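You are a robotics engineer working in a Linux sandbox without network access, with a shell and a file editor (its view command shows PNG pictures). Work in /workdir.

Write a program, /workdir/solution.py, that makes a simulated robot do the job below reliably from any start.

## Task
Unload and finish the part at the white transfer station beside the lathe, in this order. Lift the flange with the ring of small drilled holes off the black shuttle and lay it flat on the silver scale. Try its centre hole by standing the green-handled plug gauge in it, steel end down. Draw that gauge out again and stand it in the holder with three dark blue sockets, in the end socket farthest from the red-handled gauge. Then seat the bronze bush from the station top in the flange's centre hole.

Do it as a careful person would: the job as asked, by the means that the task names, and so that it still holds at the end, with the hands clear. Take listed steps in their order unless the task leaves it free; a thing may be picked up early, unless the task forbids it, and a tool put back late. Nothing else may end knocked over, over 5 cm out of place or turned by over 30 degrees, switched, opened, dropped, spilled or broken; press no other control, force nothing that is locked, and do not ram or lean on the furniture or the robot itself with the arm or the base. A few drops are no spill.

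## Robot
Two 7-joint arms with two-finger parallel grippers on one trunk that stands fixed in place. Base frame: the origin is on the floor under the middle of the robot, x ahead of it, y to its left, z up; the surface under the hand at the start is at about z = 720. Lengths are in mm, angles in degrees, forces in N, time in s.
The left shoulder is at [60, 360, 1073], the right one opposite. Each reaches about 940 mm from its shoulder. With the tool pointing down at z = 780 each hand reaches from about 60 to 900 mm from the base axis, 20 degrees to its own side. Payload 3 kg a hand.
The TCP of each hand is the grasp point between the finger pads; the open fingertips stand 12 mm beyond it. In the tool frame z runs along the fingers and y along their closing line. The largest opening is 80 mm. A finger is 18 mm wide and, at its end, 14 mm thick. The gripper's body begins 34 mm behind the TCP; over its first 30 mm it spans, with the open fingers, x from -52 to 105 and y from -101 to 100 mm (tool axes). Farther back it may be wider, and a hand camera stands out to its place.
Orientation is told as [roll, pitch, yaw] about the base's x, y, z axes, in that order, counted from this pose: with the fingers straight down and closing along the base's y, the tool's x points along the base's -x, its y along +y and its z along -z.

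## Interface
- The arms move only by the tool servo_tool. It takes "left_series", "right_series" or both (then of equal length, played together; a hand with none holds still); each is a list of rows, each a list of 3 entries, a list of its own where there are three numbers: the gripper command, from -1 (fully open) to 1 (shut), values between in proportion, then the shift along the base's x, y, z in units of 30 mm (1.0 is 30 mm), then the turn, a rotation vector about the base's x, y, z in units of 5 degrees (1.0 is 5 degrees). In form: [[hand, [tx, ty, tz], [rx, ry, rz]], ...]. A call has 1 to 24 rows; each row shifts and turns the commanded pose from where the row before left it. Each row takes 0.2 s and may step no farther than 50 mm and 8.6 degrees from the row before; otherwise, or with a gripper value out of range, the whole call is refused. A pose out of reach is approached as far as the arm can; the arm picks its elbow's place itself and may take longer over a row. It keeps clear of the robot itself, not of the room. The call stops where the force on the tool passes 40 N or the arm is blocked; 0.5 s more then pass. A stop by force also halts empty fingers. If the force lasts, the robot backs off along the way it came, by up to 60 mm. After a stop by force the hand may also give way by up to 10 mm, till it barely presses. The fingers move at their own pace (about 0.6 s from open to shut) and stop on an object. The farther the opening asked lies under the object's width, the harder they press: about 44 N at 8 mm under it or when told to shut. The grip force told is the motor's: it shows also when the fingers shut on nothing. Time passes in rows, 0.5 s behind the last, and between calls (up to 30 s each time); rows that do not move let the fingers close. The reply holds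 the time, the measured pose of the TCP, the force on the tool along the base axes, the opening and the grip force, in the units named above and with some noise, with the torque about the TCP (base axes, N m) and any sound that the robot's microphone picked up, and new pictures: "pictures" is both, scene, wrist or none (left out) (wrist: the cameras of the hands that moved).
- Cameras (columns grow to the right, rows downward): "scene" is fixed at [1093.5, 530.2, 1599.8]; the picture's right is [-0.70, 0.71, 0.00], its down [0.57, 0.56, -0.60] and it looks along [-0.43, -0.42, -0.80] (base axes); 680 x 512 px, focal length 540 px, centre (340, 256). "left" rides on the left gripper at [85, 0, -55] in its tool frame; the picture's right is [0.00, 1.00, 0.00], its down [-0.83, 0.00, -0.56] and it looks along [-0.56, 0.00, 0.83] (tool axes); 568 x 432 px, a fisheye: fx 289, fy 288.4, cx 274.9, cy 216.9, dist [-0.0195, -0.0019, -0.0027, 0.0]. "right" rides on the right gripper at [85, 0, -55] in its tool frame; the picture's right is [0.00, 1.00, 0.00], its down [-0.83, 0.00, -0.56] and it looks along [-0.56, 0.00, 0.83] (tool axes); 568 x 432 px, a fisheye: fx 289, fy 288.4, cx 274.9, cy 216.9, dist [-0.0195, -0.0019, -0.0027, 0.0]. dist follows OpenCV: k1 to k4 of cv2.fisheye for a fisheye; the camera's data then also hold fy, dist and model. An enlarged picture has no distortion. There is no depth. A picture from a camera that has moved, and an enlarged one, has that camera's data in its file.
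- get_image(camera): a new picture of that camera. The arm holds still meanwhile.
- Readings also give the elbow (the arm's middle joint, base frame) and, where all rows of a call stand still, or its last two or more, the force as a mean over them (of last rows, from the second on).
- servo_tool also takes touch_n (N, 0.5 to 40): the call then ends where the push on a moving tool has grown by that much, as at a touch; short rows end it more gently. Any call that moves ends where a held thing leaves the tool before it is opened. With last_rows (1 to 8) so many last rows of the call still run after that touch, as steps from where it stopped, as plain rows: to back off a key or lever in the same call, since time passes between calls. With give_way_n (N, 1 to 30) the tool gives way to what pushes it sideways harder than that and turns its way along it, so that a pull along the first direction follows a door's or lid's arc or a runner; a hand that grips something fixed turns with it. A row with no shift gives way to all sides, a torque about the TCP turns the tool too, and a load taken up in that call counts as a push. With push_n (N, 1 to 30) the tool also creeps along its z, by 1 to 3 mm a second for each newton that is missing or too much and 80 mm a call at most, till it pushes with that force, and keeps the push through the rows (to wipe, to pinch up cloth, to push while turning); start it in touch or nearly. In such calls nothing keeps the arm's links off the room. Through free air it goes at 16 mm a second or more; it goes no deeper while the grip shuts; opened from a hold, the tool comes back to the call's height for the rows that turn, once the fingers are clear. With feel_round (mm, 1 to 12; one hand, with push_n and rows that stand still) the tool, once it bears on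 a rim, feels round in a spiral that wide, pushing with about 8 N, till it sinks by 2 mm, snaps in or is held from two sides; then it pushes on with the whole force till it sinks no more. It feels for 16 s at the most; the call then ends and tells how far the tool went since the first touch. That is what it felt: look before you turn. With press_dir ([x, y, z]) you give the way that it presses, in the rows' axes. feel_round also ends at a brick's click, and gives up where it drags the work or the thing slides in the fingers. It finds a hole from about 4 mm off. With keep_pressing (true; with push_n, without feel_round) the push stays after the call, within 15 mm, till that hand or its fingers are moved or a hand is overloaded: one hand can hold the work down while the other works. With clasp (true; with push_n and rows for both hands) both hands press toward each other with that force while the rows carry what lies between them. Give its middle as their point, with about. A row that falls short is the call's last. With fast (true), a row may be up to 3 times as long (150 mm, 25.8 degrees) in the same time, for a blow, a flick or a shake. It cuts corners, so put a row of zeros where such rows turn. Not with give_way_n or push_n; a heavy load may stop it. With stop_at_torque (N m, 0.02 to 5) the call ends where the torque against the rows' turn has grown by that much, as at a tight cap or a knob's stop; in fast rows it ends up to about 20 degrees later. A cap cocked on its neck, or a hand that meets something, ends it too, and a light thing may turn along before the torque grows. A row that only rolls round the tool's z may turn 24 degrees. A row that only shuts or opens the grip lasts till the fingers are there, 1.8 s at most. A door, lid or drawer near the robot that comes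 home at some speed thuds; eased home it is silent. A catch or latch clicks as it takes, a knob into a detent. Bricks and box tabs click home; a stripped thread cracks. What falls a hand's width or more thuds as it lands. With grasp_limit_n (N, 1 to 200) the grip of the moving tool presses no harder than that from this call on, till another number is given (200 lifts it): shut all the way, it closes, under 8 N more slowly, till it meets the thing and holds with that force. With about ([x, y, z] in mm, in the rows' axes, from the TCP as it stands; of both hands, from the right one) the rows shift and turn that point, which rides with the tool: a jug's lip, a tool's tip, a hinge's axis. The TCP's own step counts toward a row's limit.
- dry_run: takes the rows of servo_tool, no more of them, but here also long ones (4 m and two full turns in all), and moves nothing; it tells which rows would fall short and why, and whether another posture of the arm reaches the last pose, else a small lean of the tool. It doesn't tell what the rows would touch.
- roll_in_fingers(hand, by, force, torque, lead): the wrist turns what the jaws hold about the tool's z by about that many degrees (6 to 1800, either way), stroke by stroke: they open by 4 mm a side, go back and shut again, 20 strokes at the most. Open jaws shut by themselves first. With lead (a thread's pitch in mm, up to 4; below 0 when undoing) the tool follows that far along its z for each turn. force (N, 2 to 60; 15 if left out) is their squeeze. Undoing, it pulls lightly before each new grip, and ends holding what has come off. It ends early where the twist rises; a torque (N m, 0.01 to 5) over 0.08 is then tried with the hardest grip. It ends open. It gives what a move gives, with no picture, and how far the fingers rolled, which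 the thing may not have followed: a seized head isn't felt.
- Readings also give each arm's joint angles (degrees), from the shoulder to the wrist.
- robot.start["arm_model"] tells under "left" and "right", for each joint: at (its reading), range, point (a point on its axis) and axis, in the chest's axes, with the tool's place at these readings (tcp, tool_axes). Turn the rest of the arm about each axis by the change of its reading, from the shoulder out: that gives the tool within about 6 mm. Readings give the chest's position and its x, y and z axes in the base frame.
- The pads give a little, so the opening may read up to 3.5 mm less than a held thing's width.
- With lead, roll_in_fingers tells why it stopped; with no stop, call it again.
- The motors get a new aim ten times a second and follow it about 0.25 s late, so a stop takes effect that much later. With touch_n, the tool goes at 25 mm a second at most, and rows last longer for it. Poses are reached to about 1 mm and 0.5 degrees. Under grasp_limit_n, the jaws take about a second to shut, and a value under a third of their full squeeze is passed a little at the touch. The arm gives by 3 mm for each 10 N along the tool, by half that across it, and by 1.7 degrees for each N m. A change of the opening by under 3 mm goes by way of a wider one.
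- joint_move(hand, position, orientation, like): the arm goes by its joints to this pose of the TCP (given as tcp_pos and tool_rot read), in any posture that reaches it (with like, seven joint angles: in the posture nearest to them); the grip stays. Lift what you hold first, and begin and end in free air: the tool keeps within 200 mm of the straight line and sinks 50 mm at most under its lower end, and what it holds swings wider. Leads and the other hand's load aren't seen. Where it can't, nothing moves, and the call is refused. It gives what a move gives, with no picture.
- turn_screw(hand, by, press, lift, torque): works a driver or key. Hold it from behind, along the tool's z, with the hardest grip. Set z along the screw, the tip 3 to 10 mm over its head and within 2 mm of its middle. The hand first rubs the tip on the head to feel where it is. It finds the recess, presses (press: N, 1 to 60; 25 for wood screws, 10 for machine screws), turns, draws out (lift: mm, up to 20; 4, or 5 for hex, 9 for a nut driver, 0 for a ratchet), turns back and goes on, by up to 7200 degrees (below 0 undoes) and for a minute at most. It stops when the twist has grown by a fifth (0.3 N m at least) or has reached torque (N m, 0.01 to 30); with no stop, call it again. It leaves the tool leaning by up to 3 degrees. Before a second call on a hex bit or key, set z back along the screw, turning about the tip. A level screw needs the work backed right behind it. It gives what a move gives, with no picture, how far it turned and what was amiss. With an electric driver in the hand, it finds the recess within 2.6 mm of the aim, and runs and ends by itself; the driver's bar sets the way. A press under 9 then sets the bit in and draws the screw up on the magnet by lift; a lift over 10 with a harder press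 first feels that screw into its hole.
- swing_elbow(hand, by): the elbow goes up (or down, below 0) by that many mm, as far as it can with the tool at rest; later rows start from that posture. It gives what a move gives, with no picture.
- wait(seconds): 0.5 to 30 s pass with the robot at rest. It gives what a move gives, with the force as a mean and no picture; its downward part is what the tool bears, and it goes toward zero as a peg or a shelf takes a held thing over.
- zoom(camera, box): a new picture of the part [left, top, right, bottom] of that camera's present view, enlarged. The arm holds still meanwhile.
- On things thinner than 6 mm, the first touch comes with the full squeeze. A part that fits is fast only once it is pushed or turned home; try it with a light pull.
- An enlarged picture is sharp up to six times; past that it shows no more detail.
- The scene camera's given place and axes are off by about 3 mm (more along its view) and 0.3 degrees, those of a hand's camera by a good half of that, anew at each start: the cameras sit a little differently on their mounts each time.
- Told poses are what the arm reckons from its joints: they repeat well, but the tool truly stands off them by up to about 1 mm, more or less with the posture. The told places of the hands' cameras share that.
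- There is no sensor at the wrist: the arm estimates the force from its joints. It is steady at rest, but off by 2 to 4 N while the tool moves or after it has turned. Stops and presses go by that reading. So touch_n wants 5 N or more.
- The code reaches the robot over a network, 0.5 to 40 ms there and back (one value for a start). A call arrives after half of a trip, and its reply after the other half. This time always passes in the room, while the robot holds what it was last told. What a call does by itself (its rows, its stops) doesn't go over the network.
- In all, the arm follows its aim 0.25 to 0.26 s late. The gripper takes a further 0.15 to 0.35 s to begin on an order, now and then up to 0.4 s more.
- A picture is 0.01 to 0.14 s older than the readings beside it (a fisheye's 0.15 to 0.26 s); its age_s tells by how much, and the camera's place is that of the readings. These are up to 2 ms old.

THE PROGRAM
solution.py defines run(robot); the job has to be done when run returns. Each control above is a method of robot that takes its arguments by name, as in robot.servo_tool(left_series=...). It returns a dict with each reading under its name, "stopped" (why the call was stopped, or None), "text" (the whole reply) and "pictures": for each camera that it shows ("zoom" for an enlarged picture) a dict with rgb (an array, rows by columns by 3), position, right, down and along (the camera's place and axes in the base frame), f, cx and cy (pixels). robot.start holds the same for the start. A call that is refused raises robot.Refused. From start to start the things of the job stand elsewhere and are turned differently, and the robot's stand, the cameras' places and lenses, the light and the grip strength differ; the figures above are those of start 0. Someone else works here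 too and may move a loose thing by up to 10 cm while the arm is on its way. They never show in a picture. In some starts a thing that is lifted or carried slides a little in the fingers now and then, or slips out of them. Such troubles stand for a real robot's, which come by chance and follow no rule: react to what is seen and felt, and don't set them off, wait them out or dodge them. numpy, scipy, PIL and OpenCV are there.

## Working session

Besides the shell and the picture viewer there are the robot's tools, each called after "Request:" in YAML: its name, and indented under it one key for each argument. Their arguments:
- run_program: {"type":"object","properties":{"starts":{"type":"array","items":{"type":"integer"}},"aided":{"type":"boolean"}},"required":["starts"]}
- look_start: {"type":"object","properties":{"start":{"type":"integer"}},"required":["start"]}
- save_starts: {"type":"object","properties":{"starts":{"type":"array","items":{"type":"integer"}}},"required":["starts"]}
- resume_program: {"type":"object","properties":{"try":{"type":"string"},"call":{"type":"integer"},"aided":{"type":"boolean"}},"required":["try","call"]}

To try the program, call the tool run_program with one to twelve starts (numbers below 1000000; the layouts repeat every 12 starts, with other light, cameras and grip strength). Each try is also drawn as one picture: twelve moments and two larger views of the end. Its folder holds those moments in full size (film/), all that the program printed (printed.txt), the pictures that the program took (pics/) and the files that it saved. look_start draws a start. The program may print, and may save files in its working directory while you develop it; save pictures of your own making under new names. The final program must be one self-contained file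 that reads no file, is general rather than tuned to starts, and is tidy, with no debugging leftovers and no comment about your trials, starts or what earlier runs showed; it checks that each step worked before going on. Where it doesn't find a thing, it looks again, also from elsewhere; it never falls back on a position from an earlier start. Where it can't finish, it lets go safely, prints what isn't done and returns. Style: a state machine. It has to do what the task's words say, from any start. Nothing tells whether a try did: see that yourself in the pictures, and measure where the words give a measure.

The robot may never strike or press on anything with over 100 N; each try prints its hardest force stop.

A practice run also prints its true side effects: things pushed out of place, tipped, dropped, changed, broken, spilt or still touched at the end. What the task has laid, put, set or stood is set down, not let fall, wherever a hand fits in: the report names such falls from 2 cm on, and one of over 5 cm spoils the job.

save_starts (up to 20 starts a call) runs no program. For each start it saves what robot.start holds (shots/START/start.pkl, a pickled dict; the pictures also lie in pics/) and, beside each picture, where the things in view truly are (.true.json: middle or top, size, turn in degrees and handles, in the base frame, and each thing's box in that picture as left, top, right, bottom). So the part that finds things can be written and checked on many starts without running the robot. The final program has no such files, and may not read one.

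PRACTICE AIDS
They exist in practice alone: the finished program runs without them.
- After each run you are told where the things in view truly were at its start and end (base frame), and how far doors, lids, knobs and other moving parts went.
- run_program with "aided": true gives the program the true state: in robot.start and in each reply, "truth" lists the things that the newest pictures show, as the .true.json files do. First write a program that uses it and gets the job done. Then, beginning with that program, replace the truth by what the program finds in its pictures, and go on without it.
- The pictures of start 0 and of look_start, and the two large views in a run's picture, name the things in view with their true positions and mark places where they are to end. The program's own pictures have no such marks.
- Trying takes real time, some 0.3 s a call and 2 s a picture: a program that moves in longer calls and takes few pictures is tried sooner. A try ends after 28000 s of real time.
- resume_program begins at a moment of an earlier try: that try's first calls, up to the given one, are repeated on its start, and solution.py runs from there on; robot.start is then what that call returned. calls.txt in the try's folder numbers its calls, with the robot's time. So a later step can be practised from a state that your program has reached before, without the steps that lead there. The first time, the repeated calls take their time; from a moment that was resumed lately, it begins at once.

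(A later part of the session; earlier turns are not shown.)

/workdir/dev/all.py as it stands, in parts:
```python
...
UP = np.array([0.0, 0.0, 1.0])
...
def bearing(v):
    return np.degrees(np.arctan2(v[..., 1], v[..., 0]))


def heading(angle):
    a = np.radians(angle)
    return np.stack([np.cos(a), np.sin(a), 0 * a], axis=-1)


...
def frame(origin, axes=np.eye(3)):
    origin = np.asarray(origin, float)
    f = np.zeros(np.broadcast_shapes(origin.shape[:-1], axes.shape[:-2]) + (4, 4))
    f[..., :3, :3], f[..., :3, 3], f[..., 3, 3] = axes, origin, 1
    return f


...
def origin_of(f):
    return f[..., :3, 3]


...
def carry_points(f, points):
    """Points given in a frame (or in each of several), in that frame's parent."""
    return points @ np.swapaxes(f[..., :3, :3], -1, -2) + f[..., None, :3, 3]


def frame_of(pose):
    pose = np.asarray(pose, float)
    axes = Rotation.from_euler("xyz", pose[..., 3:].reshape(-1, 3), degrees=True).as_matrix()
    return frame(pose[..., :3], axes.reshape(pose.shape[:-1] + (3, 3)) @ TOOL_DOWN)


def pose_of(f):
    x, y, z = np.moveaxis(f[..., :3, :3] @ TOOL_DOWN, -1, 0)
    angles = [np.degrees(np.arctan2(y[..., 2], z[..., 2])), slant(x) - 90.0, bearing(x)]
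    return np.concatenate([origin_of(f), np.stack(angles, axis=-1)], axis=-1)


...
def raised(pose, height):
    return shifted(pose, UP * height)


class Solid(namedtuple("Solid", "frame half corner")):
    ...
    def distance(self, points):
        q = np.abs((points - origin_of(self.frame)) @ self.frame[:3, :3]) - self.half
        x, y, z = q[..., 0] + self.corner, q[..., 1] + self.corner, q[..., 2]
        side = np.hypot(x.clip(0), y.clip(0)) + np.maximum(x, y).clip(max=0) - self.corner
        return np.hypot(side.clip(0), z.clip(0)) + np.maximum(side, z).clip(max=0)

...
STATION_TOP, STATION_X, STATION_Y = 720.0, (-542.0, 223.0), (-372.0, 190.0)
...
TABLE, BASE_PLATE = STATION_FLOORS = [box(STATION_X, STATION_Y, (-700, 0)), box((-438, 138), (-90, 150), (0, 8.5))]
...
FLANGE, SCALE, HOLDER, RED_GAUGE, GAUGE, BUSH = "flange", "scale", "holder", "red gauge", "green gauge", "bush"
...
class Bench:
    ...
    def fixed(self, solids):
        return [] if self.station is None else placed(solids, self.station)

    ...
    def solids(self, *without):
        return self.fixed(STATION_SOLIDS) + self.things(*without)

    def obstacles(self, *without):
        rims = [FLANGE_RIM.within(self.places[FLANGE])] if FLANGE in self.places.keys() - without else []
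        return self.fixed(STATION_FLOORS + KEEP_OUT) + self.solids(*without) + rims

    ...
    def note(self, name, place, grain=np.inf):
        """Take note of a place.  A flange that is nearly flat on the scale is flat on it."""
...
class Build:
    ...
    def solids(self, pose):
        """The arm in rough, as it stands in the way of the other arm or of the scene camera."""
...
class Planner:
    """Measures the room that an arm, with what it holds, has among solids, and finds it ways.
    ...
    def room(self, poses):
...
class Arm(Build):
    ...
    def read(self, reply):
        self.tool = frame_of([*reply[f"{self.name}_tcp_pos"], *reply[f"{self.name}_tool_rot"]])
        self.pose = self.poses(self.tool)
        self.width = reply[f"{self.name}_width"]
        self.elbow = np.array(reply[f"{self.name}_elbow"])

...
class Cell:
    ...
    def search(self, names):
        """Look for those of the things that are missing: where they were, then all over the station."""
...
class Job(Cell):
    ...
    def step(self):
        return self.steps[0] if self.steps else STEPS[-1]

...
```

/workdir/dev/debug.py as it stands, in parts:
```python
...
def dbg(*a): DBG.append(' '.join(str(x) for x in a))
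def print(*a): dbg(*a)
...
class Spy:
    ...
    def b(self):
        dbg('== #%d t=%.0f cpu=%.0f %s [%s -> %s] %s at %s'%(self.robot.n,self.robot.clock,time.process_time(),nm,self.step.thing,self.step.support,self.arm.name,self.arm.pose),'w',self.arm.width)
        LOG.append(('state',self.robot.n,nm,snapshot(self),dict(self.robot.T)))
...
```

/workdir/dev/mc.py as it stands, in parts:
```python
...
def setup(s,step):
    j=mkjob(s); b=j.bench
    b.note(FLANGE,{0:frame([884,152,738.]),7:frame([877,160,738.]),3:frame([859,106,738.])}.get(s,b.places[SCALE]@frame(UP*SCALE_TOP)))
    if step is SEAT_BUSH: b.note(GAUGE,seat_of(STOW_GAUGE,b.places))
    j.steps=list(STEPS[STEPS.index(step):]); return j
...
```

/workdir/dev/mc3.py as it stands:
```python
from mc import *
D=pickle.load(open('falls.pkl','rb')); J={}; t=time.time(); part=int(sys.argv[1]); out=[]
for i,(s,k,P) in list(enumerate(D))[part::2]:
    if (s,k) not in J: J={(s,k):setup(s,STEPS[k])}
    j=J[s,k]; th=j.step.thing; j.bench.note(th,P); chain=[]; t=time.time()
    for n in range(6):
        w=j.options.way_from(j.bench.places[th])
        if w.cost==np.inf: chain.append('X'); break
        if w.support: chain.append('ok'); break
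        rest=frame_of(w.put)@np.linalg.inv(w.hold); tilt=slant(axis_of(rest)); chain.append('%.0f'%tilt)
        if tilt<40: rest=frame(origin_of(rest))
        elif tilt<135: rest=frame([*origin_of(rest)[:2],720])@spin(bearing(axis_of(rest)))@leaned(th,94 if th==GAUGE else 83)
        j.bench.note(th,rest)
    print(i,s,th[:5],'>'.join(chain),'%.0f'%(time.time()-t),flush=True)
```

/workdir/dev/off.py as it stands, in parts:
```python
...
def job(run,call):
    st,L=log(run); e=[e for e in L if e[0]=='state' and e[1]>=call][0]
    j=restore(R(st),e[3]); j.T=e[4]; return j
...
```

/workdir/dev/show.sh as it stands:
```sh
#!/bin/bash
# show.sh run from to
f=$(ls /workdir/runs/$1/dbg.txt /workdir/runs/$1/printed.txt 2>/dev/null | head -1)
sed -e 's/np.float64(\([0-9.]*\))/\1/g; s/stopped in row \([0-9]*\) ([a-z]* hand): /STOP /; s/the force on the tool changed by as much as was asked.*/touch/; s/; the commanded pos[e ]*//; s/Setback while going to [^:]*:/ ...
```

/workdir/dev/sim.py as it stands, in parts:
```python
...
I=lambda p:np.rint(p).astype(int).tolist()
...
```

Request:
run_program:
  starts: [144,145,146,147,148,149,150,151,152,153,154,155]
  aided: true

```text
start 144: the program ran to its end; ended at 414 s after 260 calls; force stops 0; side effects: none; picture: runs/058_start144/film.png
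truly, at the start (base frame, mm): drilled flange middle [806.0, 382.0, 798.0], turned -45.0 degrees; parts scale middle [904.0, 144.0, 729.0], turned -105.0 degrees; green plug gauge middle [605.0, -26.0, 777.0], turned 162.0 degrees; drilled flange bore top [809.0, 379.0, 783.0], turned 11.0 degrees; left gauge socket top [515.0, -51.0, 728.0], turned -45.0 degrees; bronze bush middle [744.0, -181.0, 734.0], turned 104.0 degrees; red plug gauge middle [597.0, -133.0, 785.0], turned -46.0 degrees; gauge holder middle [556.0, -92.0, 736.0], turned -45.0 degrees; socket middle [345.0, 91.0, 734.0], turned -45.0 degrees
truly, at the end (base frame, mm): drilled flange middle [878.0, 149.0, 754.0], turned 81.0 degrees; parts scale middle [904.0, 144.0, 729.0], turned -105.0 degrees; green plug gauge middle [515.0, -51.0, 785.0], turned -17.0 degrees; drilled flange bore top [878.0, 149.0, 738.0], turned 136.0 degrees; left gauge socket top [515.0, -51.0, 728.0], turned -45.0 degrees; bronze bush middle [878.0, 149.0, 753.0], turned 43.0 degrees; shuttle middle [806.0, 382.0, 757.0], slid to 0.0 (shut 0.0, open 340.0)
truly, parts that move: parts scale tare button slides from 0 (shut) to 2 (open) mm: -0 at the start, -0 to -0 on the way, -0 at the end; shuttle slides from 0 (shut) to 340 (open) mm: 0 at the start, 0 to 0 on the way, 0 at the end; shuttle valve turns from -40 (shut) to 40 (open) degrees: -40 at the start, -40 to -40 on the way, -40 at the end; station air cock turns from 0 (shut) to 90 (open) degrees: 90 at the start, 90 to 90 on the way, 90 at the end
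cpu 54 {} ['The job is done.']

start 145: the program ran to its end; ended at 380 s after 260 calls; force stops 0; side effects: none; picture: runs/058_start145/film.png
truly, at the start (base frame, mm): drilled flange middle [840.0, 149.0, 798.0], turned -90.0 degrees; parts scale middle [783.0, -131.0, 729.0], turned -16.0 degrees; green plug gauge middle [324.0, 179.0, 777.0], turned 142.0 degrees; drilled flange bore top [840.0, 145.0, 783.0], turned -34.0 degrees; left gauge socket top [360.0, 95.0, 728.0], turned -90.0 degrees; bronze bush middle [437.0, -7.0, 734.0], turned 111.0 degrees; socket middle [340.0, 318.0, 734.0], turned -90.0 degrees; parts scale tare button middle [813.0, -229.0, 739.0], slid to -0.0 (shut 0.0, open 2.0); red plug gauge middle [360.0, -23.0, 785.0], turned -90.0 degrees; gauge holder middle [360.0, 37.0, 736.0], turned -90.0 degrees
truly, at the end (base frame, mm): drilled flange middle [777.0, -136.0, 754.0], turned -121.0 degrees; parts scale middle [783.0, -131.0, 729.0], turned -16.0 degrees; green plug gauge middle [360.0, 95.0, 785.0], turned 140.0 degrees; drilled flange bore top [777.0, -136.0, 738.0], turned -66.0 degrees; left gauge socket top [360.0, 95.0, 728.0], turned -90.0 degrees; bronze bush middle [777.0, -136.0, 753.0], turned 21.0 degrees
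truly, parts that move: parts scale tare button slides from 0 (shut) to 2 (open) mm: -0 at the start, -0 to -0 on the way, -0 at the end; shuttle slides from 0 (shut) to 340 (open) mm: 0 at the start, 0 to 0 on the way, 0 at the end; shuttle valve turns from -40 (shut) to 40 (open) degrees: -40 at the start, -40 to -40 on the way, -40 at the end; station air cock turns from 0 (shut) to 90 (open) degrees: 90 at the start, 90 to 90 on the way, 90 at the end
cpu 42 {} ['The job is done.']

start 146: the program ran to its end; ended at 388 s after 261 calls; force stops 0; side effects: none; picture: runs/058_start146/film.png
truly, at the start (base frame, mm): drilled flange middle [840.0, 49.0, 798.0], turned -90.0 degrees; parts scale middle [797.0, -194.0, 729.0], turned -5.0 degrees; green plug gauge middle [381.0, 72.0, 777.0], turned -24.0 degrees; drilled flange bore top [840.0, 45.0, 783.0], turned -34.0 degrees; left gauge socket top [360.0, -25.0, 728.0], turned -90.0 degrees; bronze bush middle [435.0, -110.0, 734.0], turned 123.0 degrees; red plug gauge middle [360.0, -143.0, 785.0], turned -90.0 degrees; gauge holder middle [360.0, -83.0, 736.0], turned -90.0 degrees; parts scale tare button middle [845.0, -284.0, 739.0], slid to -0.0 (shut 0.0, open 2.0); socket middle [340.0, 198.0, 734.0], turned -90.0 degrees; shuttle middle [840.0, 50.0, 757.0], slid to 0.0 (shut 0.0, open 340.0)
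truly, at the end (base frame, mm): drilled flange middle [788.0, -196.0, 754.0], turned -67.0 degrees; parts scale middle [797.0, -194.0, 729.0], turned -5.0 degrees; green plug gauge middle [360.0, -25.0, 785.0], turned 60.0 degrees; drilled flange bore top [788.0, -196.0, 738.0], turned -12.0 degrees; left gauge socket top [360.0, -25.0, 728.0], turned -90.0 degrees; bronze bush middle [787.0, -196.0, 753.0], turned 165.0 degrees
truly, parts that move: parts scale tare button slides from 0 (shut) to 2 (open) mm: -0 at the start, -0 to -0 on the way, -0 at the end; shuttle slides from 0 (shut) to 340 (open) mm: 0 at the start, 0 to 0 on the way, 0 at the end; shuttle valve turns from -40 (shut) to 40 (open) degrees: -40 at the start, -40 to -40 on the way, -40 at the end; station air cock turns from 0 (shut) to 90 (open) degrees: 90 at the start, 90 to 90 on the way, 90 at the end
cpu 42 {'the bush or something near it is not where it was seen.': 1} ['The job is done.']

start 147: the program ran to its end; ended at 397 s after 255 calls; force stops 0; side effects: none; picture: runs/058_start147/film.png
truly, at the start (base frame, mm): drilled flange middle [771.0, 346.0, 798.0], turned -45.0 degrees; parts scale middle [875.0, 96.0, 729.0], turned 8.0 degrees; green plug gauge middle [356.0, 23.0, 777.0], turned 120.0 degrees; drilled flange bore top [774.0, 343.0, 783.0], turned 11.0 degrees; left gauge socket top [480.0, -86.0, 728.0], turned -45.0 degrees; bronze bush middle [733.0, -176.0, 734.0], turned -73.0 degrees; red plug gauge middle [562.0, -168.0, 785.0], turned -46.0 degrees; shuttle middle [771.0, 347.0, 757.0], slid to 0.0 (shut 0.0, open 340.0); gauge holder middle [521.0, -127.0, 736.0], turned -45.0 degrees; socket middle [310.0, 56.0,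 734.0], turned -45.0 degrees
truly, at the end (base frame, mm): drilled flange middle [861.0, 100.0, 754.0], turned 74.0 degrees; parts scale middle [875.0, 96.0, 729.0], turned 8.0 degrees; green plug gauge middle [480.0, -86.0, 785.0], turned 25.0 degrees; drilled flange bore top [861.0, 100.0, 738.0], turned 129.0 degrees; left gauge socket top [480.0, -86.0, 728.0], turned -45.0 degrees; bronze bush middle [861.0, 100.0, 753.0], turned 111.0 degrees; shuttle middle [771.0, 347.0, 757.0], slid to 0.0 (shut 0.0, open 340.0)
truly, parts that move: shuttle slides from 0 (shut) to 340 (open) mm: 0 at the start, 0 to 0 on the way, 0 at the end; parts scale tare button slides from 0 (shut) to 2 (open) mm: -0 at the start, -0 to -0 on the way, -0 at the end; shuttle valve turns from -40 (shut) to 40 (open) degrees: -40 at the start, -40 to -40 on the way, -40 at the end; station air cock turns from 0 (shut) to 90 (open) degrees: 90 at the start, 90 to 90 on the way, 90 at the end
cpu 44 {} ['The job is done.']

start 148: the program ran to its end; ended at 426 s after 300 calls; force stops 1, the hardest at 40 N; side effects: none; picture: runs/058_start148/film.png
truly, at the start (base frame, mm): drilled flange middle [790.0, -301.0, 798.0], turned -90.0 degrees; parts scale middle [628.0, -551.0, 729.0], turned 62.0 degrees; green plug gauge middle [335.0, -220.0, 777.0], turned 151.0 degrees; drilled flange bore top [790.0, -305.0, 783.0], turned -34.0 degrees; left gauge socket top [310.0, -364.0, 728.0], turned -90.0 degrees; bronze bush middle [444.0, -407.0, 734.0], turned 84.0 degrees; red plug gauge middle [310.0, -482.0, 785.0], turned -90.0 degrees; gauge holder middle [310.0, -422.0, 736.0], turned -90.0 degrees; socket middle [290.0, -140.0, 734.0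], turned -90.0 degrees; parts scale tare button middle [730.0, -543.0, 739.0], slid to -0.0 (shut 0.0, open 2.0)
truly, at the end (base frame, mm): drilled flange middle [633.0, -559.0, 754.0], turned -92.0 degrees; parts scale middle [626.0, -555.0, 729.0], turned 60.0 degrees; green plug gauge middle [310.0, -364.0, 785.0], turned 150.0 degrees; drilled flange bore top [633.0, -559.0, 738.0], turned -37.0 degrees; left gauge socket top [310.0, -364.0, 728.0], turned -90.0 degrees; bronze bush middle [633.0, -559.0, 753.0], turned 82.0 degrees; parts scale tare button middle [728.0, -551.0, 739.0], slid to -0.0 (shut 0.0, open 2.0); red plug gauge middle [310.0, -482.0, 785.0], turned -90.0 degrees; gauge holder middle [310.0, -422.0, 736.0], turned -90.0 degrees
truly, parts that move: parts scale tare button slides from 0 (shut) to 2 (open) mm: -0 at the start, -0 to -0 on the way, -0 at the end; shuttle slides from 0 (shut) to 340 (open) mm: 0 at the start, 0 to 0.2 on the way, 0 at the end; station air cock turns from 0 (shut) to 90 (open) degrees: 90 at the start, 90 to 90 on the way, 90 at the end; shuttle valve turns from -40 (shut) to 40 (open) degrees: -40 at the start, -40 to -40 on the way, -40 at the end
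cpu 62 {'the arm did not get through (stopped in row 6 (right hand): ': 1, 'the flange is not in the fingers.': 2, 'a finger landed on the flange.': 2} ['The job is done.']

start 149: the program ran to its end; ended at 322 s after 222 calls; force stops 0; side effects: none; picture: runs/058_start149/film.png
truly, at the start (base frame, mm): drilled flange middle [790.0, -301.0, 798.0], turned -90.0 degrees; parts scale middle [790.0, -547.0, 729.0], turned -121.0 degrees; green plug gauge middle [375.0, -416.0, 777.0], turned -3.0 degrees; drilled flange bore top [790.0, -305.0, 783.0], turned -34.0 degrees; left gauge socket top [310.0, -375.0, 728.0], turned -90.0 degrees; bronze bush middle [303.0, -649.0, 734.0], turned 18.0 degrees; red plug gauge middle [310.0, -493.0, 785.0], turned -90.0 degrees; gauge holder middle [310.0, -433.0, 736.0], turned -90.0 degrees; shuttle middle [790.0, -300.0, 757.0], slid to 0.0 (shut 0.0, open 340.0); parts scale tare button middle [688.0, -549.0, 739.0], slid to -0.0 (shut 0.0, open 2.0); socket middle [290.0, -152.0, 734.0], turned -90.0 degrees
truly, at the end (base frame, mm): drilled flange middle [784.0, -541.0, 754.0], turned -89.0 degrees; parts scale middle [790.0, -547.0, 729.0], turned -121.0 degrees; green plug gauge middle [308.0, -375.0, 785.0], turned -120.0 degrees; drilled flange bore top [784.0, -541.0, 738.0], turned -34.0 degrees; left gauge socket top [310.0, -375.0, 728.0], turned -90.0 degrees; bronze bush middle [784.0, -541.0, 753.0], turned -74.0 degrees; parts scale tare button middle [688.0, -549.0, 739.0], slid to -0.0 (shut 0.0, open 2.0); red plug gauge middle [310.0, -493.0, 785.0], turned -90.0 degrees; gauge holder middle [310.0, -433.0, 736.0], turned -90.0 degrees
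truly, parts that move: shuttle slides from 0 (shut) to 340 (open) mm: 0 at the start, 0 to 0 on the way, 0 at the end; parts scale tare button slides from 0 (shut) to 2 (open) mm: -0 at the start, -0 to -0 on the way, -0 at the end; shuttle valve turns from -40 (shut) to 40 (open) degrees: -40 at the start, -40 to -40 on the way, -40 at the end; station air cock turns from 0 (shut) to 90 (open) degrees: 90 at the start, 90 to 90 on the way, 90 at the end
cpu 48 {} ['The job is done.']

start 150: the program ran to its end; ended at 403 s after 231 calls; force stops 0; side effects: none; picture: runs/058_start150/film.png
truly, at the start (base frame, mm): drilled flange middle [771.0, 346.0, 798.0], turned -45.0 degrees; parts scale middle [882.0, 168.0, 729.0], turned 126.0 degrees; green plug gauge middle [407.0, 36.0, 777.0], turned -46.0 degrees; drilled flange bore top [774.0, 343.0, 783.0], turned 11.0 degrees; left gauge socket top [457.0, -18.0, 728.0], turned -45.0 degrees; bronze bush middle [658.0, -46.0, 734.0], turned 33.0 degrees; red plug gauge middle [540.0, -101.0, 785.0], turned -45.0 degrees; gauge holder middle [498.0, -59.0, 736.0], turned -45.0 degrees; shuttle middle [770.0, 347.0, 757.0], slid to 0.0 (shut 0.0, open 340.0)
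truly, at the end (base frame, mm): drilled flange middle [875.0, 164.0, 754.0], turned 80.0 degrees; parts scale middle [882.0, 168.0, 729.0], turned 126.0 degrees; green plug gauge middle [457.0, -19.0, 785.0], turned -177.0 degrees; drilled flange bore top [875.0, 164.0, 738.0], turned 135.0 degrees; left gauge socket top [457.0, -19.0, 728.0], turned -45.0 degrees; bronze bush middle [630.0, -116.0, 734.0], turned 36.0 degrees; shuttle middle [770.0, 347.0, 757.0], slid to 0.0 (shut 0.0, open 340.0)
truly, parts that move: shuttle slides from 0 (shut) to 340 (open) mm: 0 at the start, 0 to 0 on the way, 0 at the end; parts scale tare button slides from 0 (shut) to 2 (open) mm: -0 at the start, -0 to -0 on the way, -0 at the end; jog handwheel turns from 0 (shut) to 360 (open) degrees: 0 at the start, 0 to 0 on the way, 0 at the end; shuttle valve turns from -40 (shut) to 40 (open) degrees: -40 at the start, -40 to -40 on the way, -40 at the end; station air cock turns from 0 (shut) to 90 (open) degrees: 90 at the start, 90 to 90 on the way, 90 at the end
cpu 141 {'the bush or something near it is not where it was seen.': 1, 'no hand can take the bush there.': 14} ['Not done: seat the bush in the flange.']

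start 151: the program ran to its end; ended at 328 s after 214 calls; force stops 0; side effects: none; picture: runs/058_start151/film.png
truly, at the start (base frame, mm): drilled flange middle [771.0, 346.0, 798.0], turned -45.0 degrees; parts scale middle [928.0, 151.0, 729.0], turned 129.0 degrees; green plug gauge middle [324.0, 58.0, 777.0], turned -6.0 degrees; drilled flange bore top [774.0, 343.0, 783.0], turned 11.0 degrees; left gauge socket top [468.0, -29.0, 728.0], turned -45.0 degrees; bronze bush middle [395.0, 19.0, 734.0], turned -76.0 degrees; red plug gauge middle [550.0, -112.0, 785.0], turned -45.0 degrees; gauge holder middle [509.0, -70.0, 736.0], turned -45.0 degrees; socket middle [296.0, 115.0, 734.0], turned -45.0 degrees
truly, at the end (base frame, mm): drilled flange middle [879.0, 164.0, 754.0], turned 85.0 degrees; parts scale middle [928.0, 151.0, 729.0], turned 129.0 degrees; green plug gauge middle [468.0, -28.0, 785.0], turned -95.0 degrees; drilled flange bore top [879.0, 164.0, 738.0], turned 140.0 degrees; left gauge socket top [468.0, -29.0, 728.0], turned -45.0 degrees; bronze bush middle [879.0, 164.0, 753.0], turned -122.0 degrees; shuttle middle [771.0, 347.0, 757.0], slid to 0.0 (shut 0.0, open 340.0)
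truly, parts that move: shuttle slides from 0 (shut) to 340 (open) mm: 0 at the start, 0 to 0 on the way, 0 at the end; parts scale tare button slides from 0 (shut) to 2 (open) mm: -0 at the start, -0 to -0 on the way, -0 at the end; jog handwheel turns from 0 (shut) to 360 (open) degrees: 0 at the start, 0 to 0 on the way, 0 at the end; station air cock turns from 0 (shut) to 90 (open) degrees: 90 at the start, 90 to 90 on the way, 90 at the end; shuttle valve turns from -40 (shut) to 40 (open) degrees: -40 at the start, -40 to -40 on the way, -40 at the end
cpu 46 {} ['The job is done.']

start 152: the program ran to its end; ended at 347 s after 228 calls; force stops 0; side effects: none; picture: runs/058_start152/film.png
truly, at the start (base frame, mm): drilled flange middle [840.0, 149.0, 798.0], turned -90.0 degrees; parts scale middle [756.0, -110.0, 729.0], turned 156.0 degrees; green plug gauge middle [357.0, 176.0, 777.0], turned 44.0 degrees; drilled flange bore top [840.0, 145.0, 783.0], turned -34.0 degrees; left gauge socket top [360.0, 106.0, 728.0], turned -90.0 degrees; bronze bush middle [390.0, -195.0, 734.0], turned 70.0 degrees; red plug gauge middle [360.0, -12.0, 785.0], turned -90.0 degrees; socket middle [340.0, 329.0, 734.0], turned -90.0 degrees; gauge holder middle [360.0, 48.0, 736.0], turned -90.0 degrees; parts scale tare button middle [741.0, -9.0, 739.0], slid to -0.0 (shut 0.0, open 2.0)
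truly, at the end (base frame, mm): drilled flange middle [752.0, -111.0, 754.0], turned -123.0 degrees; parts scale middle [756.0, -110.0, 729.0], turned 156.0 degrees; green plug gauge middle [360.0, 106.0, 785.0], turned 80.0 degrees; drilled flange bore top [752.0, -111.0, 738.0], turned -68.0 degrees; left gauge socket top [360.0, 106.0, 728.0], turned -90.0 degrees; bronze bush middle [751.0, -111.0, 753.0], turned 50.0 degrees
truly, parts that move: parts scale tare button slides from 0 (shut) to 2 (open) mm: -0 at the start, -0 to -0 on the way, -0 at the end; shuttle slides from 0 (shut) to 340 (open) mm: 0 at the start, 0 to 0 on the way, 0 at the end; shuttle valve turns from -40 (shut) to 40 (open) degrees: -40 at the start, -40 to -40 on the way, -40 at the end; station air cock turns from 0 (shut) to 90 (open) degrees: 90 at the start, 90 to 90 on the way, 90 at the end
cpu 50 {} ['The job is done.']

start 153: the program ran to its end; ended at 280 s after 192 calls; force stops 0; side effects: none; picture: runs/058_start153/film.png
truly, at the start (base frame, mm): drilled flange middle [771.0, 346.0, 798.0], turned -45.0 degrees; parts scale middle [810.0, 101.0, 729.0], turned 108.0 degrees; green plug gauge middle [356.0, 100.0, 777.0], turned 7.0 degrees; drilled flange bore top [774.0, 343.0, 783.0], turned 11.0 degrees; left gauge socket top [468.0, -29.0, 728.0], turned -45.0 degrees; bronze bush middle [603.0, -47.0, 734.0], turned -150.0 degrees; red plug gauge middle [550.0, -112.0, 785.0], turned -45.0 degrees; gauge holder middle [509.0, -70.0, 736.0], turned -45.0 degrees; socket middle [296.0, 115.0, 734.0], turned -45.0 degrees
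truly, at the end (base frame, mm): drilled flange middle [803.0, 99.0, 754.0], turned 15.0 degrees; parts scale middle [810.0, 101.0, 729.0], turned 108.0 degrees; green plug gauge middle [468.0, -29.0, 785.0], turned -94.0 degrees; drilled flange bore top [803.0, 99.0, 738.0], turned 70.0 degrees; left gauge socket top [468.0, -29.0, 728.0], turned -45.0 degrees; bronze bush middle [803.0, 99.0, 753.0], turned -96.0 degrees; shuttle middle [771.0, 347.0, 757.0], slid to 0.0 (shut 0.0, open 340.0)
truly, parts that move: shuttle slides from 0 (shut) to 340 (open) mm: 0 at the start, 0 to 0 on the way, 0 at the end; parts scale tare button slides from 0 (shut) to 2 (open) mm: -0 at the start, -0 to -0 on the way, -0 at the end; station air cock turns from 0 (shut) to 90 (open) degrees: 90 at the start, 90 to 90 on the way, 90 at the end; shuttle valve turns from -40 (shut) to 40 (open) degrees: -40 at the start, -40 to -40 on the way, -40 at the end
cpu 33 {} ['The job is done.']

start 154: the program ran to its end; ended at 305 s after 208 calls; force stops 0; side effects: none; picture: runs/058_start154/film.png
truly, at the start (base frame, mm): drilled flange middle [840.0, 149.0, 798.0], turned -90.0 degrees; parts scale middle [716.0, -42.0, 729.0], turned 69.0 degrees; green plug gauge middle [350.0, 192.0, 777.0], turned 29.0 degrees; drilled flange bore top [840.0, 145.0, 783.0], turned -34.0 degrees; left gauge socket top [328.0, 50.0, 728.0], turned -90.0 degrees; bronze bush middle [599.0, -205.0, 734.0], turned 24.0 degrees; red plug gauge middle [328.0, -66.0, 785.0], turned -91.0 degrees; shuttle middle [840.0, 150.0, 757.0], slid to 0.0 (shut 0.0, open 340.0); gauge holder middle [328.0, -8.0, 736.0], turned -90.0 degrees; socket middle [308.0, 270.0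, 734.0], turned -90.0 degrees
truly, at the end (base frame, mm): drilled flange middle [713.0, -43.0, 754.0], turned -130.0 degrees; parts scale middle [716.0, -42.0, 729.0], turned 69.0 degrees; green plug gauge middle [328.0, 50.0, 785.0], turned -21.0 degrees; drilled flange bore top [713.0, -43.0, 738.0], turned -75.0 degrees; left gauge socket top [328.0, 50.0, 728.0], turned -90.0 degrees; bronze bush middle [713.0, -43.0, 753.0], turned 42.0 degrees
truly, parts that move: shuttle slides from 0 (shut) to 340 (open) mm: 0 at the start, 0 to 0 on the way, 0 at the end; parts scale tare button slides from 0 (shut) to 2 (open) mm: -0 at the start, -0 to -0 on the way, -0 at the end; station air cock turns from 0 (shut) to 90 (open) degrees: 90 at the start, 90 to 90 on the way, 90 at the end; shuttle valve turns from -40 (shut) to 40 (open) degrees: -40 at the start, -40 to -40 on the way, -40 at the end
cpu 35 {} ['The job is done.']

start 155: the program ran to its end; ended at 466 s after 313 calls; force stops 0; side effects: none; picture: runs/058_start155/film.png
truly, at the start (base frame, mm): drilled flange middle [840.0, 149.0, 798.0], turned -90.0 degrees; parts scale middle [798.0, -116.0, 729.0], turned -76.0 degrees; green plug gauge middle [357.0, 186.0, 777.0], turned -169.0 degrees; drilled flange bore top [840.0, 145.0, 783.0], turned -34.0 degrees; left gauge socket top [360.0, 111.0, 728.0], turned -90.0 degrees; bronze bush middle [437.0, -166.0, 734.0], turned -159.0 degrees; parts scale tare button middle [727.0, -190.0, 739.0], slid to -0.0 (shut 0.0, open 2.0); socket middle [340.0, 335.0, 734.0], turned -90.0 degrees; red plug gauge middle [360.0, -7.0, 785.0], turned -90.0 degrees; shuttle middle [840.0, 150.0, 757.0], slid to 0.0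 (shut 0.0, open 340.0); gauge holder middle [360.0, 53.0, 736.0], turned -90.0 degrees
truly, at the end (base frame, mm): drilled flange middle [794.0, -109.0, 754.0], turned -123.0 degrees; parts scale middle [798.0, -116.0, 729.0], turned -76.0 degrees; green plug gauge middle [360.0, 112.0, 785.0], turned -70.0 degrees; drilled flange bore top [794.0, -109.0, 738.0], turned -68.0 degrees; left gauge socket top [360.0, 111.0, 728.0], turned -90.0 degrees; bronze bush middle [794.0, -109.0, 753.0], turned 87.0 degrees
truly, parts that move: parts scale tare button slides from 0 (shut) to 2 (open) mm: -0 at the start, -0 to -0 on the way, -0 at the end; shuttle slides from 0 (shut) to 340 (open) mm: 0 at the start, 0 to 0 on the way, 0 at the end; shuttle valve turns from -40 (shut) to 40 (open) degrees: -40 at the start, -40 to -40 on the way, -40 at the end; station air cock turns from 0 (shut) to 90 (open) degrees: 90 at the start, 90 to 90 on the way, 90 at the end
cpu 61 {'the bush has slid, or its resting place has moved.': 1} ['The job is done.']
```

```bash
cd /workdir/dev; W=170 bash show.sh 058_start148 30 100 | grep -v "way cost inf\|^ way\|== .*\(recover\|approach\)" | uniq | head -48; echo; grep -n "bush" ../runs/058_start150/dbg.txt | head -12 | cut -c1-170; python3 off.py 058_start150 | tr ' ' '\n' | tail -50 | head -14 | tr '\n' ' '
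```

```text
 #30 right touch_n=10.0 [737.8 -298.1 803.4 -0.1 14.8 89.7] F [-0.9 -0.7 -0.4] w 80.1 
== #32 t=50 cpu=17 lift [flange -> scale] right at [737.6 -298.4 803.6 0.1 14.7 90.1] w 75.0
 hold #35 [-0.8 51.6 21. -0. 0. 0. ] flange [789.4 -298.6 853. ] tilt 14.8 err [-0.6 0.4 1. ] tt 15 [0.87, 0.91]
== #35 t=55 cpu=17 carry [flange -> scale] right at [737.7 -298.2 857.8 -0.3 14.8 90. ] w 75.0
 #36 right [731.9 -334.2 853.6 -0.3 12. 63.7] F [1. -1.4 1.7] w 75.9 STOP the force on the tool passed its limit at 40 N (the readings are from after the stop); the comma
SETBACK the arm did not get through (STOP the force on the tool passed its limit at 40 N (the readings are from after the stop)is now the measured one).
== #36 t=57 cpu=17 carry [flange -> scale] right at [731.9 -334.2 853.6 -0.3 12. 63.7] w 75.9
 TRUTH moved parts scale [628.0, -551.0, 729.0] -> [625.0, -555.0, 729.0] tilt 0
SETBACK the flange is not in the fingers.
== #38 t=61 cpu=17 locate [flange -> scale] right at [717.7 -399.2 840.7 0. 8.6 16.7] w 79.8
 review #39: flange [753.7 -431.3 738. ] tilt 13.7 err [-6.3 -3.3 -5. ] tt 13 g1.9
 review #41: flange [760. -427.7 744.8] tilt 12.4 err [-0. 0.3 1.8] tt 13 g1.1
 inspect #46 flange [759.7 -427.8 743.7] tilt 13.3 err [-0.3 0.2 0.7] tt 13 [0.95]
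== #46 t=73 cpu=21 grip [flange -> scale] right at [707.6 -421.6 795. 1.3 -11.9 81.9] w 79.8
 #51 right touch_n=10.0 [708.5 -425.3 766.6 0.9 -13.7 81.4] F [0.2 1.4 2.2] w 79.8 STOP touch
 #52 right touch_n=13.0 [708.3 -425. 766.3 0.5 -13.7 81.7] F [0.5 0.8 3.3] w 79.8 STOP touch
SETBACK a finger landed on the flange.
== #54 t=84 cpu=21 locate [flange -> scale] right at [707. -425.1 790.7 1.1 -13.3 81.5] w 79.8
 review #56: scale [627.6 -555.8 729. ] tilt 0.0 err [2.6 -0.8 0. ] tt 0 g1.1
 inspect #58 flange [760.2 -429.2 743.4] tilt 13.2 err [0.2 -1.2 0.4] tt 13 [0.94]
== #58 t=94 cpu=23 grip [flange -> scale] right at [707.4 -439.1 790.5 4.3 13.4 -78.4] w 79.8
 #63 right touch_n=10.0 [708.7 -439.4 745.6 3.6 12.6 -78.4] F [-0.2 -0.5 -0.8] w 79.8 
== #65 t=104 cpu=23 lift [flange -> scale] right at [708.8 -439.3 745.9 3.6 12.5 -78.3] w 75.3
 hold #68 [-1.5 -51. 21. 0. 0. -0. ] flange [758.6 -430.6 797.4] tilt 13.2 err [0.6 -1.6 0.4] tt 13 [0.92, 0.93]
== #68 t=108 cpu=23 carry [flange -> scale] right at [708.2 -439.8 799.6 3.5 12.7 -78.4] w 75.3
 hold #72 [-1.4 -51.2 21. 0. 0. 0. ] flange [756.6 -430.8 798.5] tilt 12.6 err [0.6 -0.8 0.5] tt 13 [0.92, 0.91]
 #73 right [685.9 -530. 809.1 1.4 4.3 8.2] F [-1.2 -3.3 -1.1] w 0.0 STOP the held thing left the toolis now the measured one 
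SETBACK the flange is not in the fingers.
== #74 t=117 cpu=25 locate [flange -> scale] right at [685.8 -528.8 808.9 1.4 4.4 8.2] w 79.5
 review #75: flange [704.8 -447.4 745. ] tilt 8.1 err [-3.2 1.6 1. ] tt 8 g1.9
 review #77: flange [709.3 -449.7 746.2] tilt 7.2 err [1.3 -0.7 2.2] tt 8 g1.1
 inspect #79 flange [709.1 -449.1 744.9] tilt 7.9 err [1.1 -0.1 0.9] tt 8 [0.92]
== #79 t=129 cpu=30 grip [flange -> scale] right at [757.5 -467.4 795.8 0. -7.2 69.4] w 79.5
 #83 right touch_n=10.0 [757.7 -470.7 766.6 0.5 -7.8 69.4] F [1.7 1.1 1.3] w 79.5 STOP touch
 #84 right touch_n=13.0 [757.7 -470.6 766.7 0.2 -7.6 69.4] F [-1.8 -1.2 1.5] w 79.5 STOP touch
SETBACK a finger landed on the flange.
== #86 t=139 cpu=31 locate [flange -> scale] right at [757.2 -470.5 791.3 0.2 -7.6 69.4] w 79.5
 inspect #96 flange [708.9 -448.9 744.7] tilt 7.8 err [0.9 0.1 0.7] tt 8 [0.94]
== #96 t=153 cpu=33 grip [flange -> scale] right at [760. -450.6 796.8 -2.7 -7.6 89.1] w 79.5

8:    review #12: bush [659.8 -45.8 734. ] tilt 0.0 err [1.8 0.2 0. ] true tilt 0 g1.3
98:== #126 t=192 cpu=36 locate [bush -> flange] left at [457.5 -21.6 866.3   0.   20.  -95.1] w 43.5
102:== #128 t=198 cpu=39 approach [bush -> flange] left at [660.2 -48.2 974.5  -0.3   0.3 -54.9] w 43.5
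104:      TRUTH moved bronze bush [658.0, -46.0, 734.0] -> [630.0, -116.0, 734.0] tilt 0
105:    review #130: bush [ 632.3 -118.4  734. ] tilt 0.0 err [ 2.3 -2.4  0. ] true tilt 0 g0.6
106:    inspect #131 bush [ 632.2 -118.8  734. ] tilt 0.0 err [ 2.2 -2.8  0. ] true tilt 0 [0.76, 0.83, 0.75, 0.82, 0.82, 0.89]
107:Setback while going to seat the bush in the flange: the bush or something near it is not where it was seen.
108:== #131 t=206 cpu=40 recover [bush -> flange] left at [659.9 -48.4 781.8   0.  -12.1 -55. ] w 51.7
109:== #132 t=208 cpu=40 locate [bush -> flange] left at [660.  -48.4 781.9   0.  -12.1 -55. ] w 51.7
116:Setback while going to seat the bush in the flange: no hand can take the bush there.
117:== #147 t=234 cpu=46 recover [bush -> flange] right at [ 632.2 -118.5  974.9    0.     0.     0. ] w 80.0
118:== #148 t=238 cpu=46 locate [bush -> flange] right at [ 632.2 -118.5  975.     0.     0.     0. ] w 80.0
111lz 113l 115lz 116lz 124l 125lz 126lz 128l 130l 131lz 147r 149s 151r 153r 
```

```bash
cd /workdir/dev; python3 off.py 058_start150 128 130 147 149; cat > t86.py <<'EOF'
from off import *
j=job('058_start150',148); b=j.bench
print(carry_points(np.linalg.inv(b.station),np.array([[630,-116,720.],[658,-46,720]])), pose_of(b.station))
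for n,p in b.places.items(): print(n,pose_of(np.linalg.inv(b.station)@p))
EOF
python3 t86.py; sed -n 1,30p sim.py
```

```text
[[-428.6 -226.2    0. ]
 [-359.1 -196.8    0. ]] [ 771.   347.6  720.   180.     0.  -134.7]
scale [ -51.  -206.2    0.   180.     0.   -99.2]
red gauge [-480.9 -152.4    8.   180.     0.   107.2]
holder [-481.4  -95.5    0.   180.     0.   -90.5]
bush [-429.  -229.7    0.   180.     0.  -180. ]
flange [ -56.9 -203.    18.   180.     0.   134.7]
green gauge [-481.8  -36.8    8.   180.     0.   106.8]
"""kinematic rehearsal of the planner on true layouts (no pictures)"""
from lib import *
import lib
np.set_printoptions(precision=0)
class R:
    Refused=KeyError
    def __init__(s,st): s.start=st
def mkjob(s):
    j=Job(R(start(s))); j.bench.station=sframe(s); T=truth2(s)
    if s==10:
        T['gauge holder']=dict(name='',centre=[328,-8,736.5],yaw=-90,tilt=0,size=[0,0,33]); T['red plug gauge']=dict(name='',centre=[328,-66,785.5],yaw=0,tilt=0,size=[0,0,115])
    for n in MODELS: j.bench.note(n,tframe(T[NAMES[n]]))
    return j
def play(self,poses,**k):
    self.aim=self.pose=poses[-1]; self.tool=frame_of(self.pose); lib.ROWS+=len(poses)
Arm.play=play; Arm.raise_elbow=lambda s:None; Cell.glance=lambda *a:None; Cell.check_grip=lambda s:None; lib.ROWS=0
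r0=Planner.route
VERB=True
def route(self,a,b):
    t=time.time(); r=r0(self,a,b)
    if VERB and (not r or time.time()-t>2): print('        route',self.build.name,r and ' '.join(str(np.rint(c).astype(int).tolist()) for c in r),'room %.0f'%min(self.room(self.line(a,b)).min() for a,b in zip(r,r[1:])) if r else '','(%.1fs)'%(time.time()-t))
    return r
Planner.route=route
l0=Planner.level_route
def lr(self,a,b,c):
    t=time.time(); r=l0(self,a,b,c)
    if VERB: print('        level',r and ' '.join(str(np.rint(c).astype(int).tolist()).replace(',','') for c in r),'room %.0f'%min(self.room(self.line(a,b)).min() for a,b in zip(r,r[1:])) if r else '','(%.1fs)'%(time.time()-t))
    return r
Planner.level_route=lr
I=lambda p:np.rint(p).astype(int).tolist()
```

View /workdir/dev/a.png

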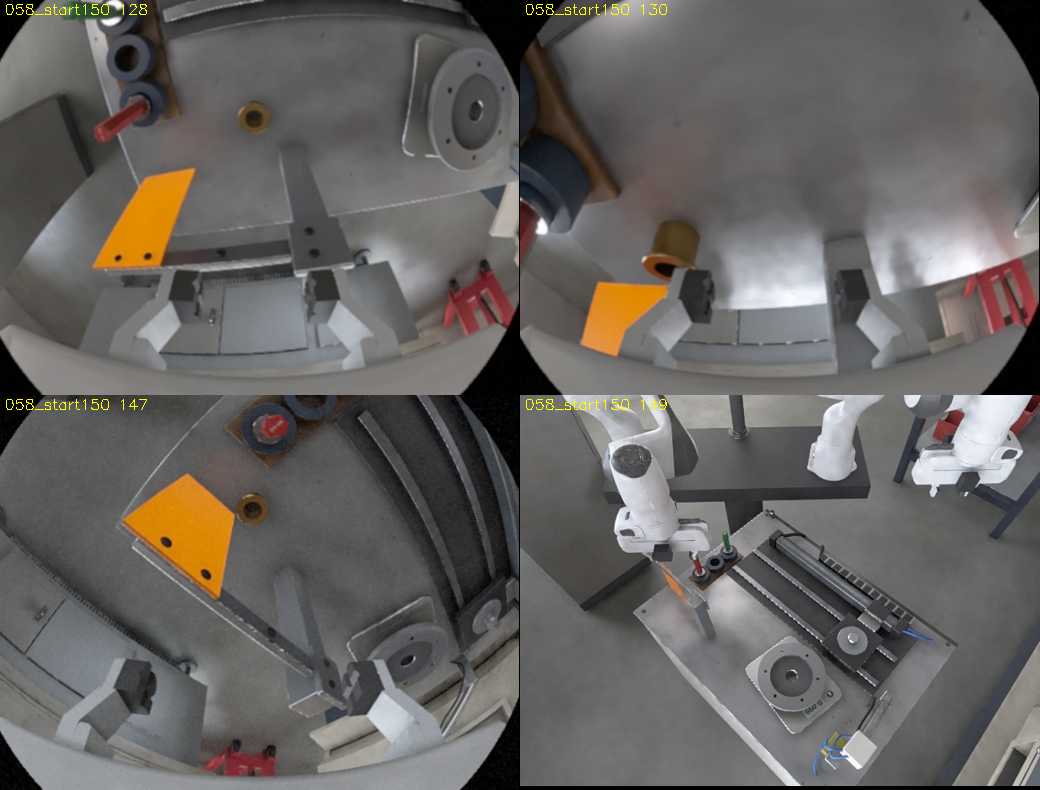

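```bash
cd /workdir/dev; python3 - <<'EOF'
import glob,re,numpy as np
n=0
for f in sorted(glob.glob('../runs/*/dbg.txt')):
    L=open(f).read().split('\n'); n+=any(' err ' in l for l in L)
    for i,l in enumerate(L):
        m=re.search(r'TRUTH moved (.*?) (\[.*?\]) -> (\[.*?\]) tilt (\w+)',l)
        if m and not any('not in the fingers' in x for x in L[max(0,i-25):i]):
            a,b=np.array(eval(m[2])),np.array(eval(m[3]))
            if np.linalg.norm(a-b)>20 and abs(a[2]-b[2])<2: print(f.split('/')[2][4:],m[1].split()[-1] if 'plug' not in m[1] else m[1],round(np.linalg.norm(a-b)),end='; ')
print(n)
EOF
cat > mc6.py <<'EOF'
from mc import *
rng=np.random.default_rng(5); D=[]
for s in range(12):
  for k in (3,1):
    j=setup(s,STEPS[k]); b=j.bench; th=j.step.thing; solids=b.fixed([BASE_PLATE])+b.solids(th); a=origin_of(b.places[th]); n=0
    while n<(10 if k==3 else 4):
        p=a+rng.uniform(40,100)*heading(rng.uniform(0,360)); q=carry_points(np.linalg.inv(b.station),p[None])[0]
        if min(x.distance(p[None]+UP*z)[0] for x in solids for z in ((4,15,25) if k==3 else (4,30,60,100)))<22 or q[0]<STATION_X[0]+25 or q[1]<STATION_Y[0]+25 or q[1]>STATION_Y[1]-25: continue
        D.append((s,k,frame(p))); n+=1
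pickle.dump(D,open('moves.pkl','wb'))
EOF
python3 mc6.py; sed -i "s/open('falls.pkl','rb')/open(sys.argv[2],'rb')/; s/print(i,s,th\[:5\],/print(i,s,th[:5],I(origin_of(np.linalg.inv(j.bench.station)@P))[:2],/" mc3.py
(OMP_NUM_THREADS=1 timeout 550 python3 mc3.py 0 moves.pkl > o0.txt & OMP_NUM_THREADS=1 timeout 550 python3 mc3.py 1 moves.pkl > o1.txt; wait); cat o0.txt o1.txt | wc -l; cat o0.txt o1.txt | sort -n | grep -v "ok"
```

```text
start33 scale 52; start34 bush 51; start28 bush 24; start42 bush 51; start48 bush 53; start65 scale 75; start67 bush 57; start71 bush 86; start75 bush 65; start77 scale 61; start77 scale 27; start80 bush 88; start83 scale 51; start89 scale 73; start109 scale 74; start146 bush 64; start150 bush 75; 121
168
14 1 bush [-419, -200] X 2
16 1 bush [-417, -218] X 2
22 1 bush [-360, -237] X 2
31 2 bush [-422, -220] X 2
34 2 bush [-416, -229] X 2
44 3 bush [-396, -246] X 2
86 6 bush [-359, -265] X 2
88 6 bush [-453, -215] X 2
100 7 bush [-508, 110] X 2
105 7 bush [-517, 120] X 2
112 8 bush [-411, -266] X 2
114 8 bush [-393, -271] X 2
154 11 bush [-381, -278] X 2
157 11 bush [-405, -264] X 2
158 11 bush [-423, -219] X 2
159 11 bush [-421, -264] X 2
160 11 bush [-395, -231] X 2
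162 11 bush [-409, -222] X 2
```

```bash
cd /workdir/dev; cat > t87.py <<'EOF'
from mc import *
D=pickle.load(open('moves.pkl','rb')); rng=np.random.default_rng(0)
ids=[14,16,22,31,34,44,86,88,112,114,154,157,158,159,160,162]
for i in ids[int(sys.argv[1])::2]:
    s,k,P=D[i]; j=setup(s,STEPS[k]); j.bench.note(BUSH,P); o=j.options; out=[]
    for name,maxroll,maxaside,hs in (('now',24,5,(0,27,55)),('low',24,5,(0,25)),('wide',24,19,(0,27,55)),('roll',40,5,(0,27,55))):
        best=(-99,)
        for arm in j.arms:
            pl=Planner(arm,j.bench.obstacles(BUSH),80 if maxaside>6 else 52,down=True)
            lo=np.array([-maxroll,-42,-180,-maxaside,-6,22]); hi=np.array([maxroll,48,180,maxaside,6,30])
            X=rng.uniform(lo,hi,(3000,6))
            for it in range(5):
                pts=origin_of(P)+X[:,5:6]*UP+X[:,3:4]*heading(X[:,2]+90)+X[:,4:5]*heading(X[:,2])
                poses=arm.poses(frame_of(np.c_[pts,X[:,:3]])); r=np.min([pl.room(raised(poses,h)) for h in hs],axis=0)
                k=np.argsort(-r)[:25]
                if r[k[0]]>best[0]: best=(r[k[0]],X[k[0]]-[0,0,bearing(j.bench.station[:3,0]),0,0,0])
                X=np.vstack([X[k],np.clip(np.repeat(X[k],20,0)+rng.normal(0,1,(500,6))*[3,3,4,2,2,2],lo,hi)])
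        out.append('%s %3.0f %s'%(name,best[0],str(I(best[1][:4])).replace(',','')))
    print(i,I(origin_of(np.linalg.inv(j.bench.station)@P))[:2],' | '.join(out),flush=True)
EOF
(OMP_NUM_THREADS=1 python3 t87.py 0 > o0.txt & OMP_NUM_THREADS=1 python3 t87.py 1 > o1.txt; wait); cat o0.txt o1.txt | sort -n
```

```text
14 [-419, -200] now   9 [-24 1 -72 5] | low   9 [-24 0 -72 5] | wide   9 [-17 -1 -73 17] | roll   9 [-28 -2 -73 5]
16 [-417, -218] now   5 [-24 -12 -73 5] | low   9 [24 7 100 -5] | wide   5 [-15 -11 -73 19] | roll   7 [-27 -14 -68 5]
22 [-360, -237] now   3 [-5 -34 -83 -5] | low   3 [2 -24 -91 -5] | wide   5 [-21 -30 -56 19] | roll   3 [-3 -34 -82 -2]
31 [-422, -220] now   1 [4 -34 -114 5] | low   1 [5 -30 -171 -5] | wide   1 [-23 -11 -72 19] | roll   1 [-31 -4 -76 5]
34 [-416, -229] now  -1 [-24 -9 -81 3] | low  -0 [-24 -9 -80 5] | wide  -1 [-22 -19 -75 19] | roll   1 [-33 -13 -71 4]
44 [-396, -246] now   1 [-24 -32 -73 5] | low   4 [-24 -28 -81 5] | wide   1 [-24 -30 -71 19] | roll   2 [-32 -30 -67 5]
86 [-359, -265] now  -7 [-11 -33 -26 5] | low  -4 [-13 -34 -29 0] | wide  -6 [-13 -33 -16 13] | roll  -7 [-12 -34 -25 5]
88 [-453, -215] now   2 [-24 -13 -62 5] | low  10 [23 10 96 -5] | wide   6 [-16 -13 -68 19] | roll   4 [-31 -10 -63 5]
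112 [-411, -266] now   8 [21 -29 71 -5] | low   7 [11 -30 75 -5] | wide   7 [16 -26 68 -19] | roll   8 [21 -30 69 -5]
114 [-393, -271] now   8 [12 -31 68 0] | low  11 [11 -28 72 3] | wide   8 [-10 -32 89 12] | roll   8 [5 -33 74 -1]
154 [-381, -278] now  11 [-18 -32 94 4] | low  12 [-16 -31 92 5] | wide  14 [-16 -30 93 19] | roll  11 [-21 -31 97 5]
157 [-405, -264] now   6 [18 -31 72 -4] | low   6 [14 -32 75 -5] | wide   5 [-22 -32 100 19] | roll   6 [17 -30 73 -5]
158 [-423, -219] now   7 [-24 -17 -75 4] | low  14 [-24 -14 -82 3] | wide  10 [-18 -17 -71 19] | roll   8 [-27 -18 -74 4]
159 [-421, -264] now   6 [18 -31 72 -5] | low   7 [23 -30 71 -5] | wide   7 [-18 -32 110 18] | roll   6 [26 -28 70 -5]
160 [-395, -231] now   9 [-24 -28 -74 5] | low  14 [-13 -22 -87 5] | wide  11 [-18 -28 -72 19] | roll   9 [-14 -30 -75 5]
162 [-409, -222] now  10 [-24 -21 -73 4] | low  18 [-23 -14 -82 5] | wide  13 [-18 -21 -72 18] | roll  10 [-27 -24 -77 5]
```

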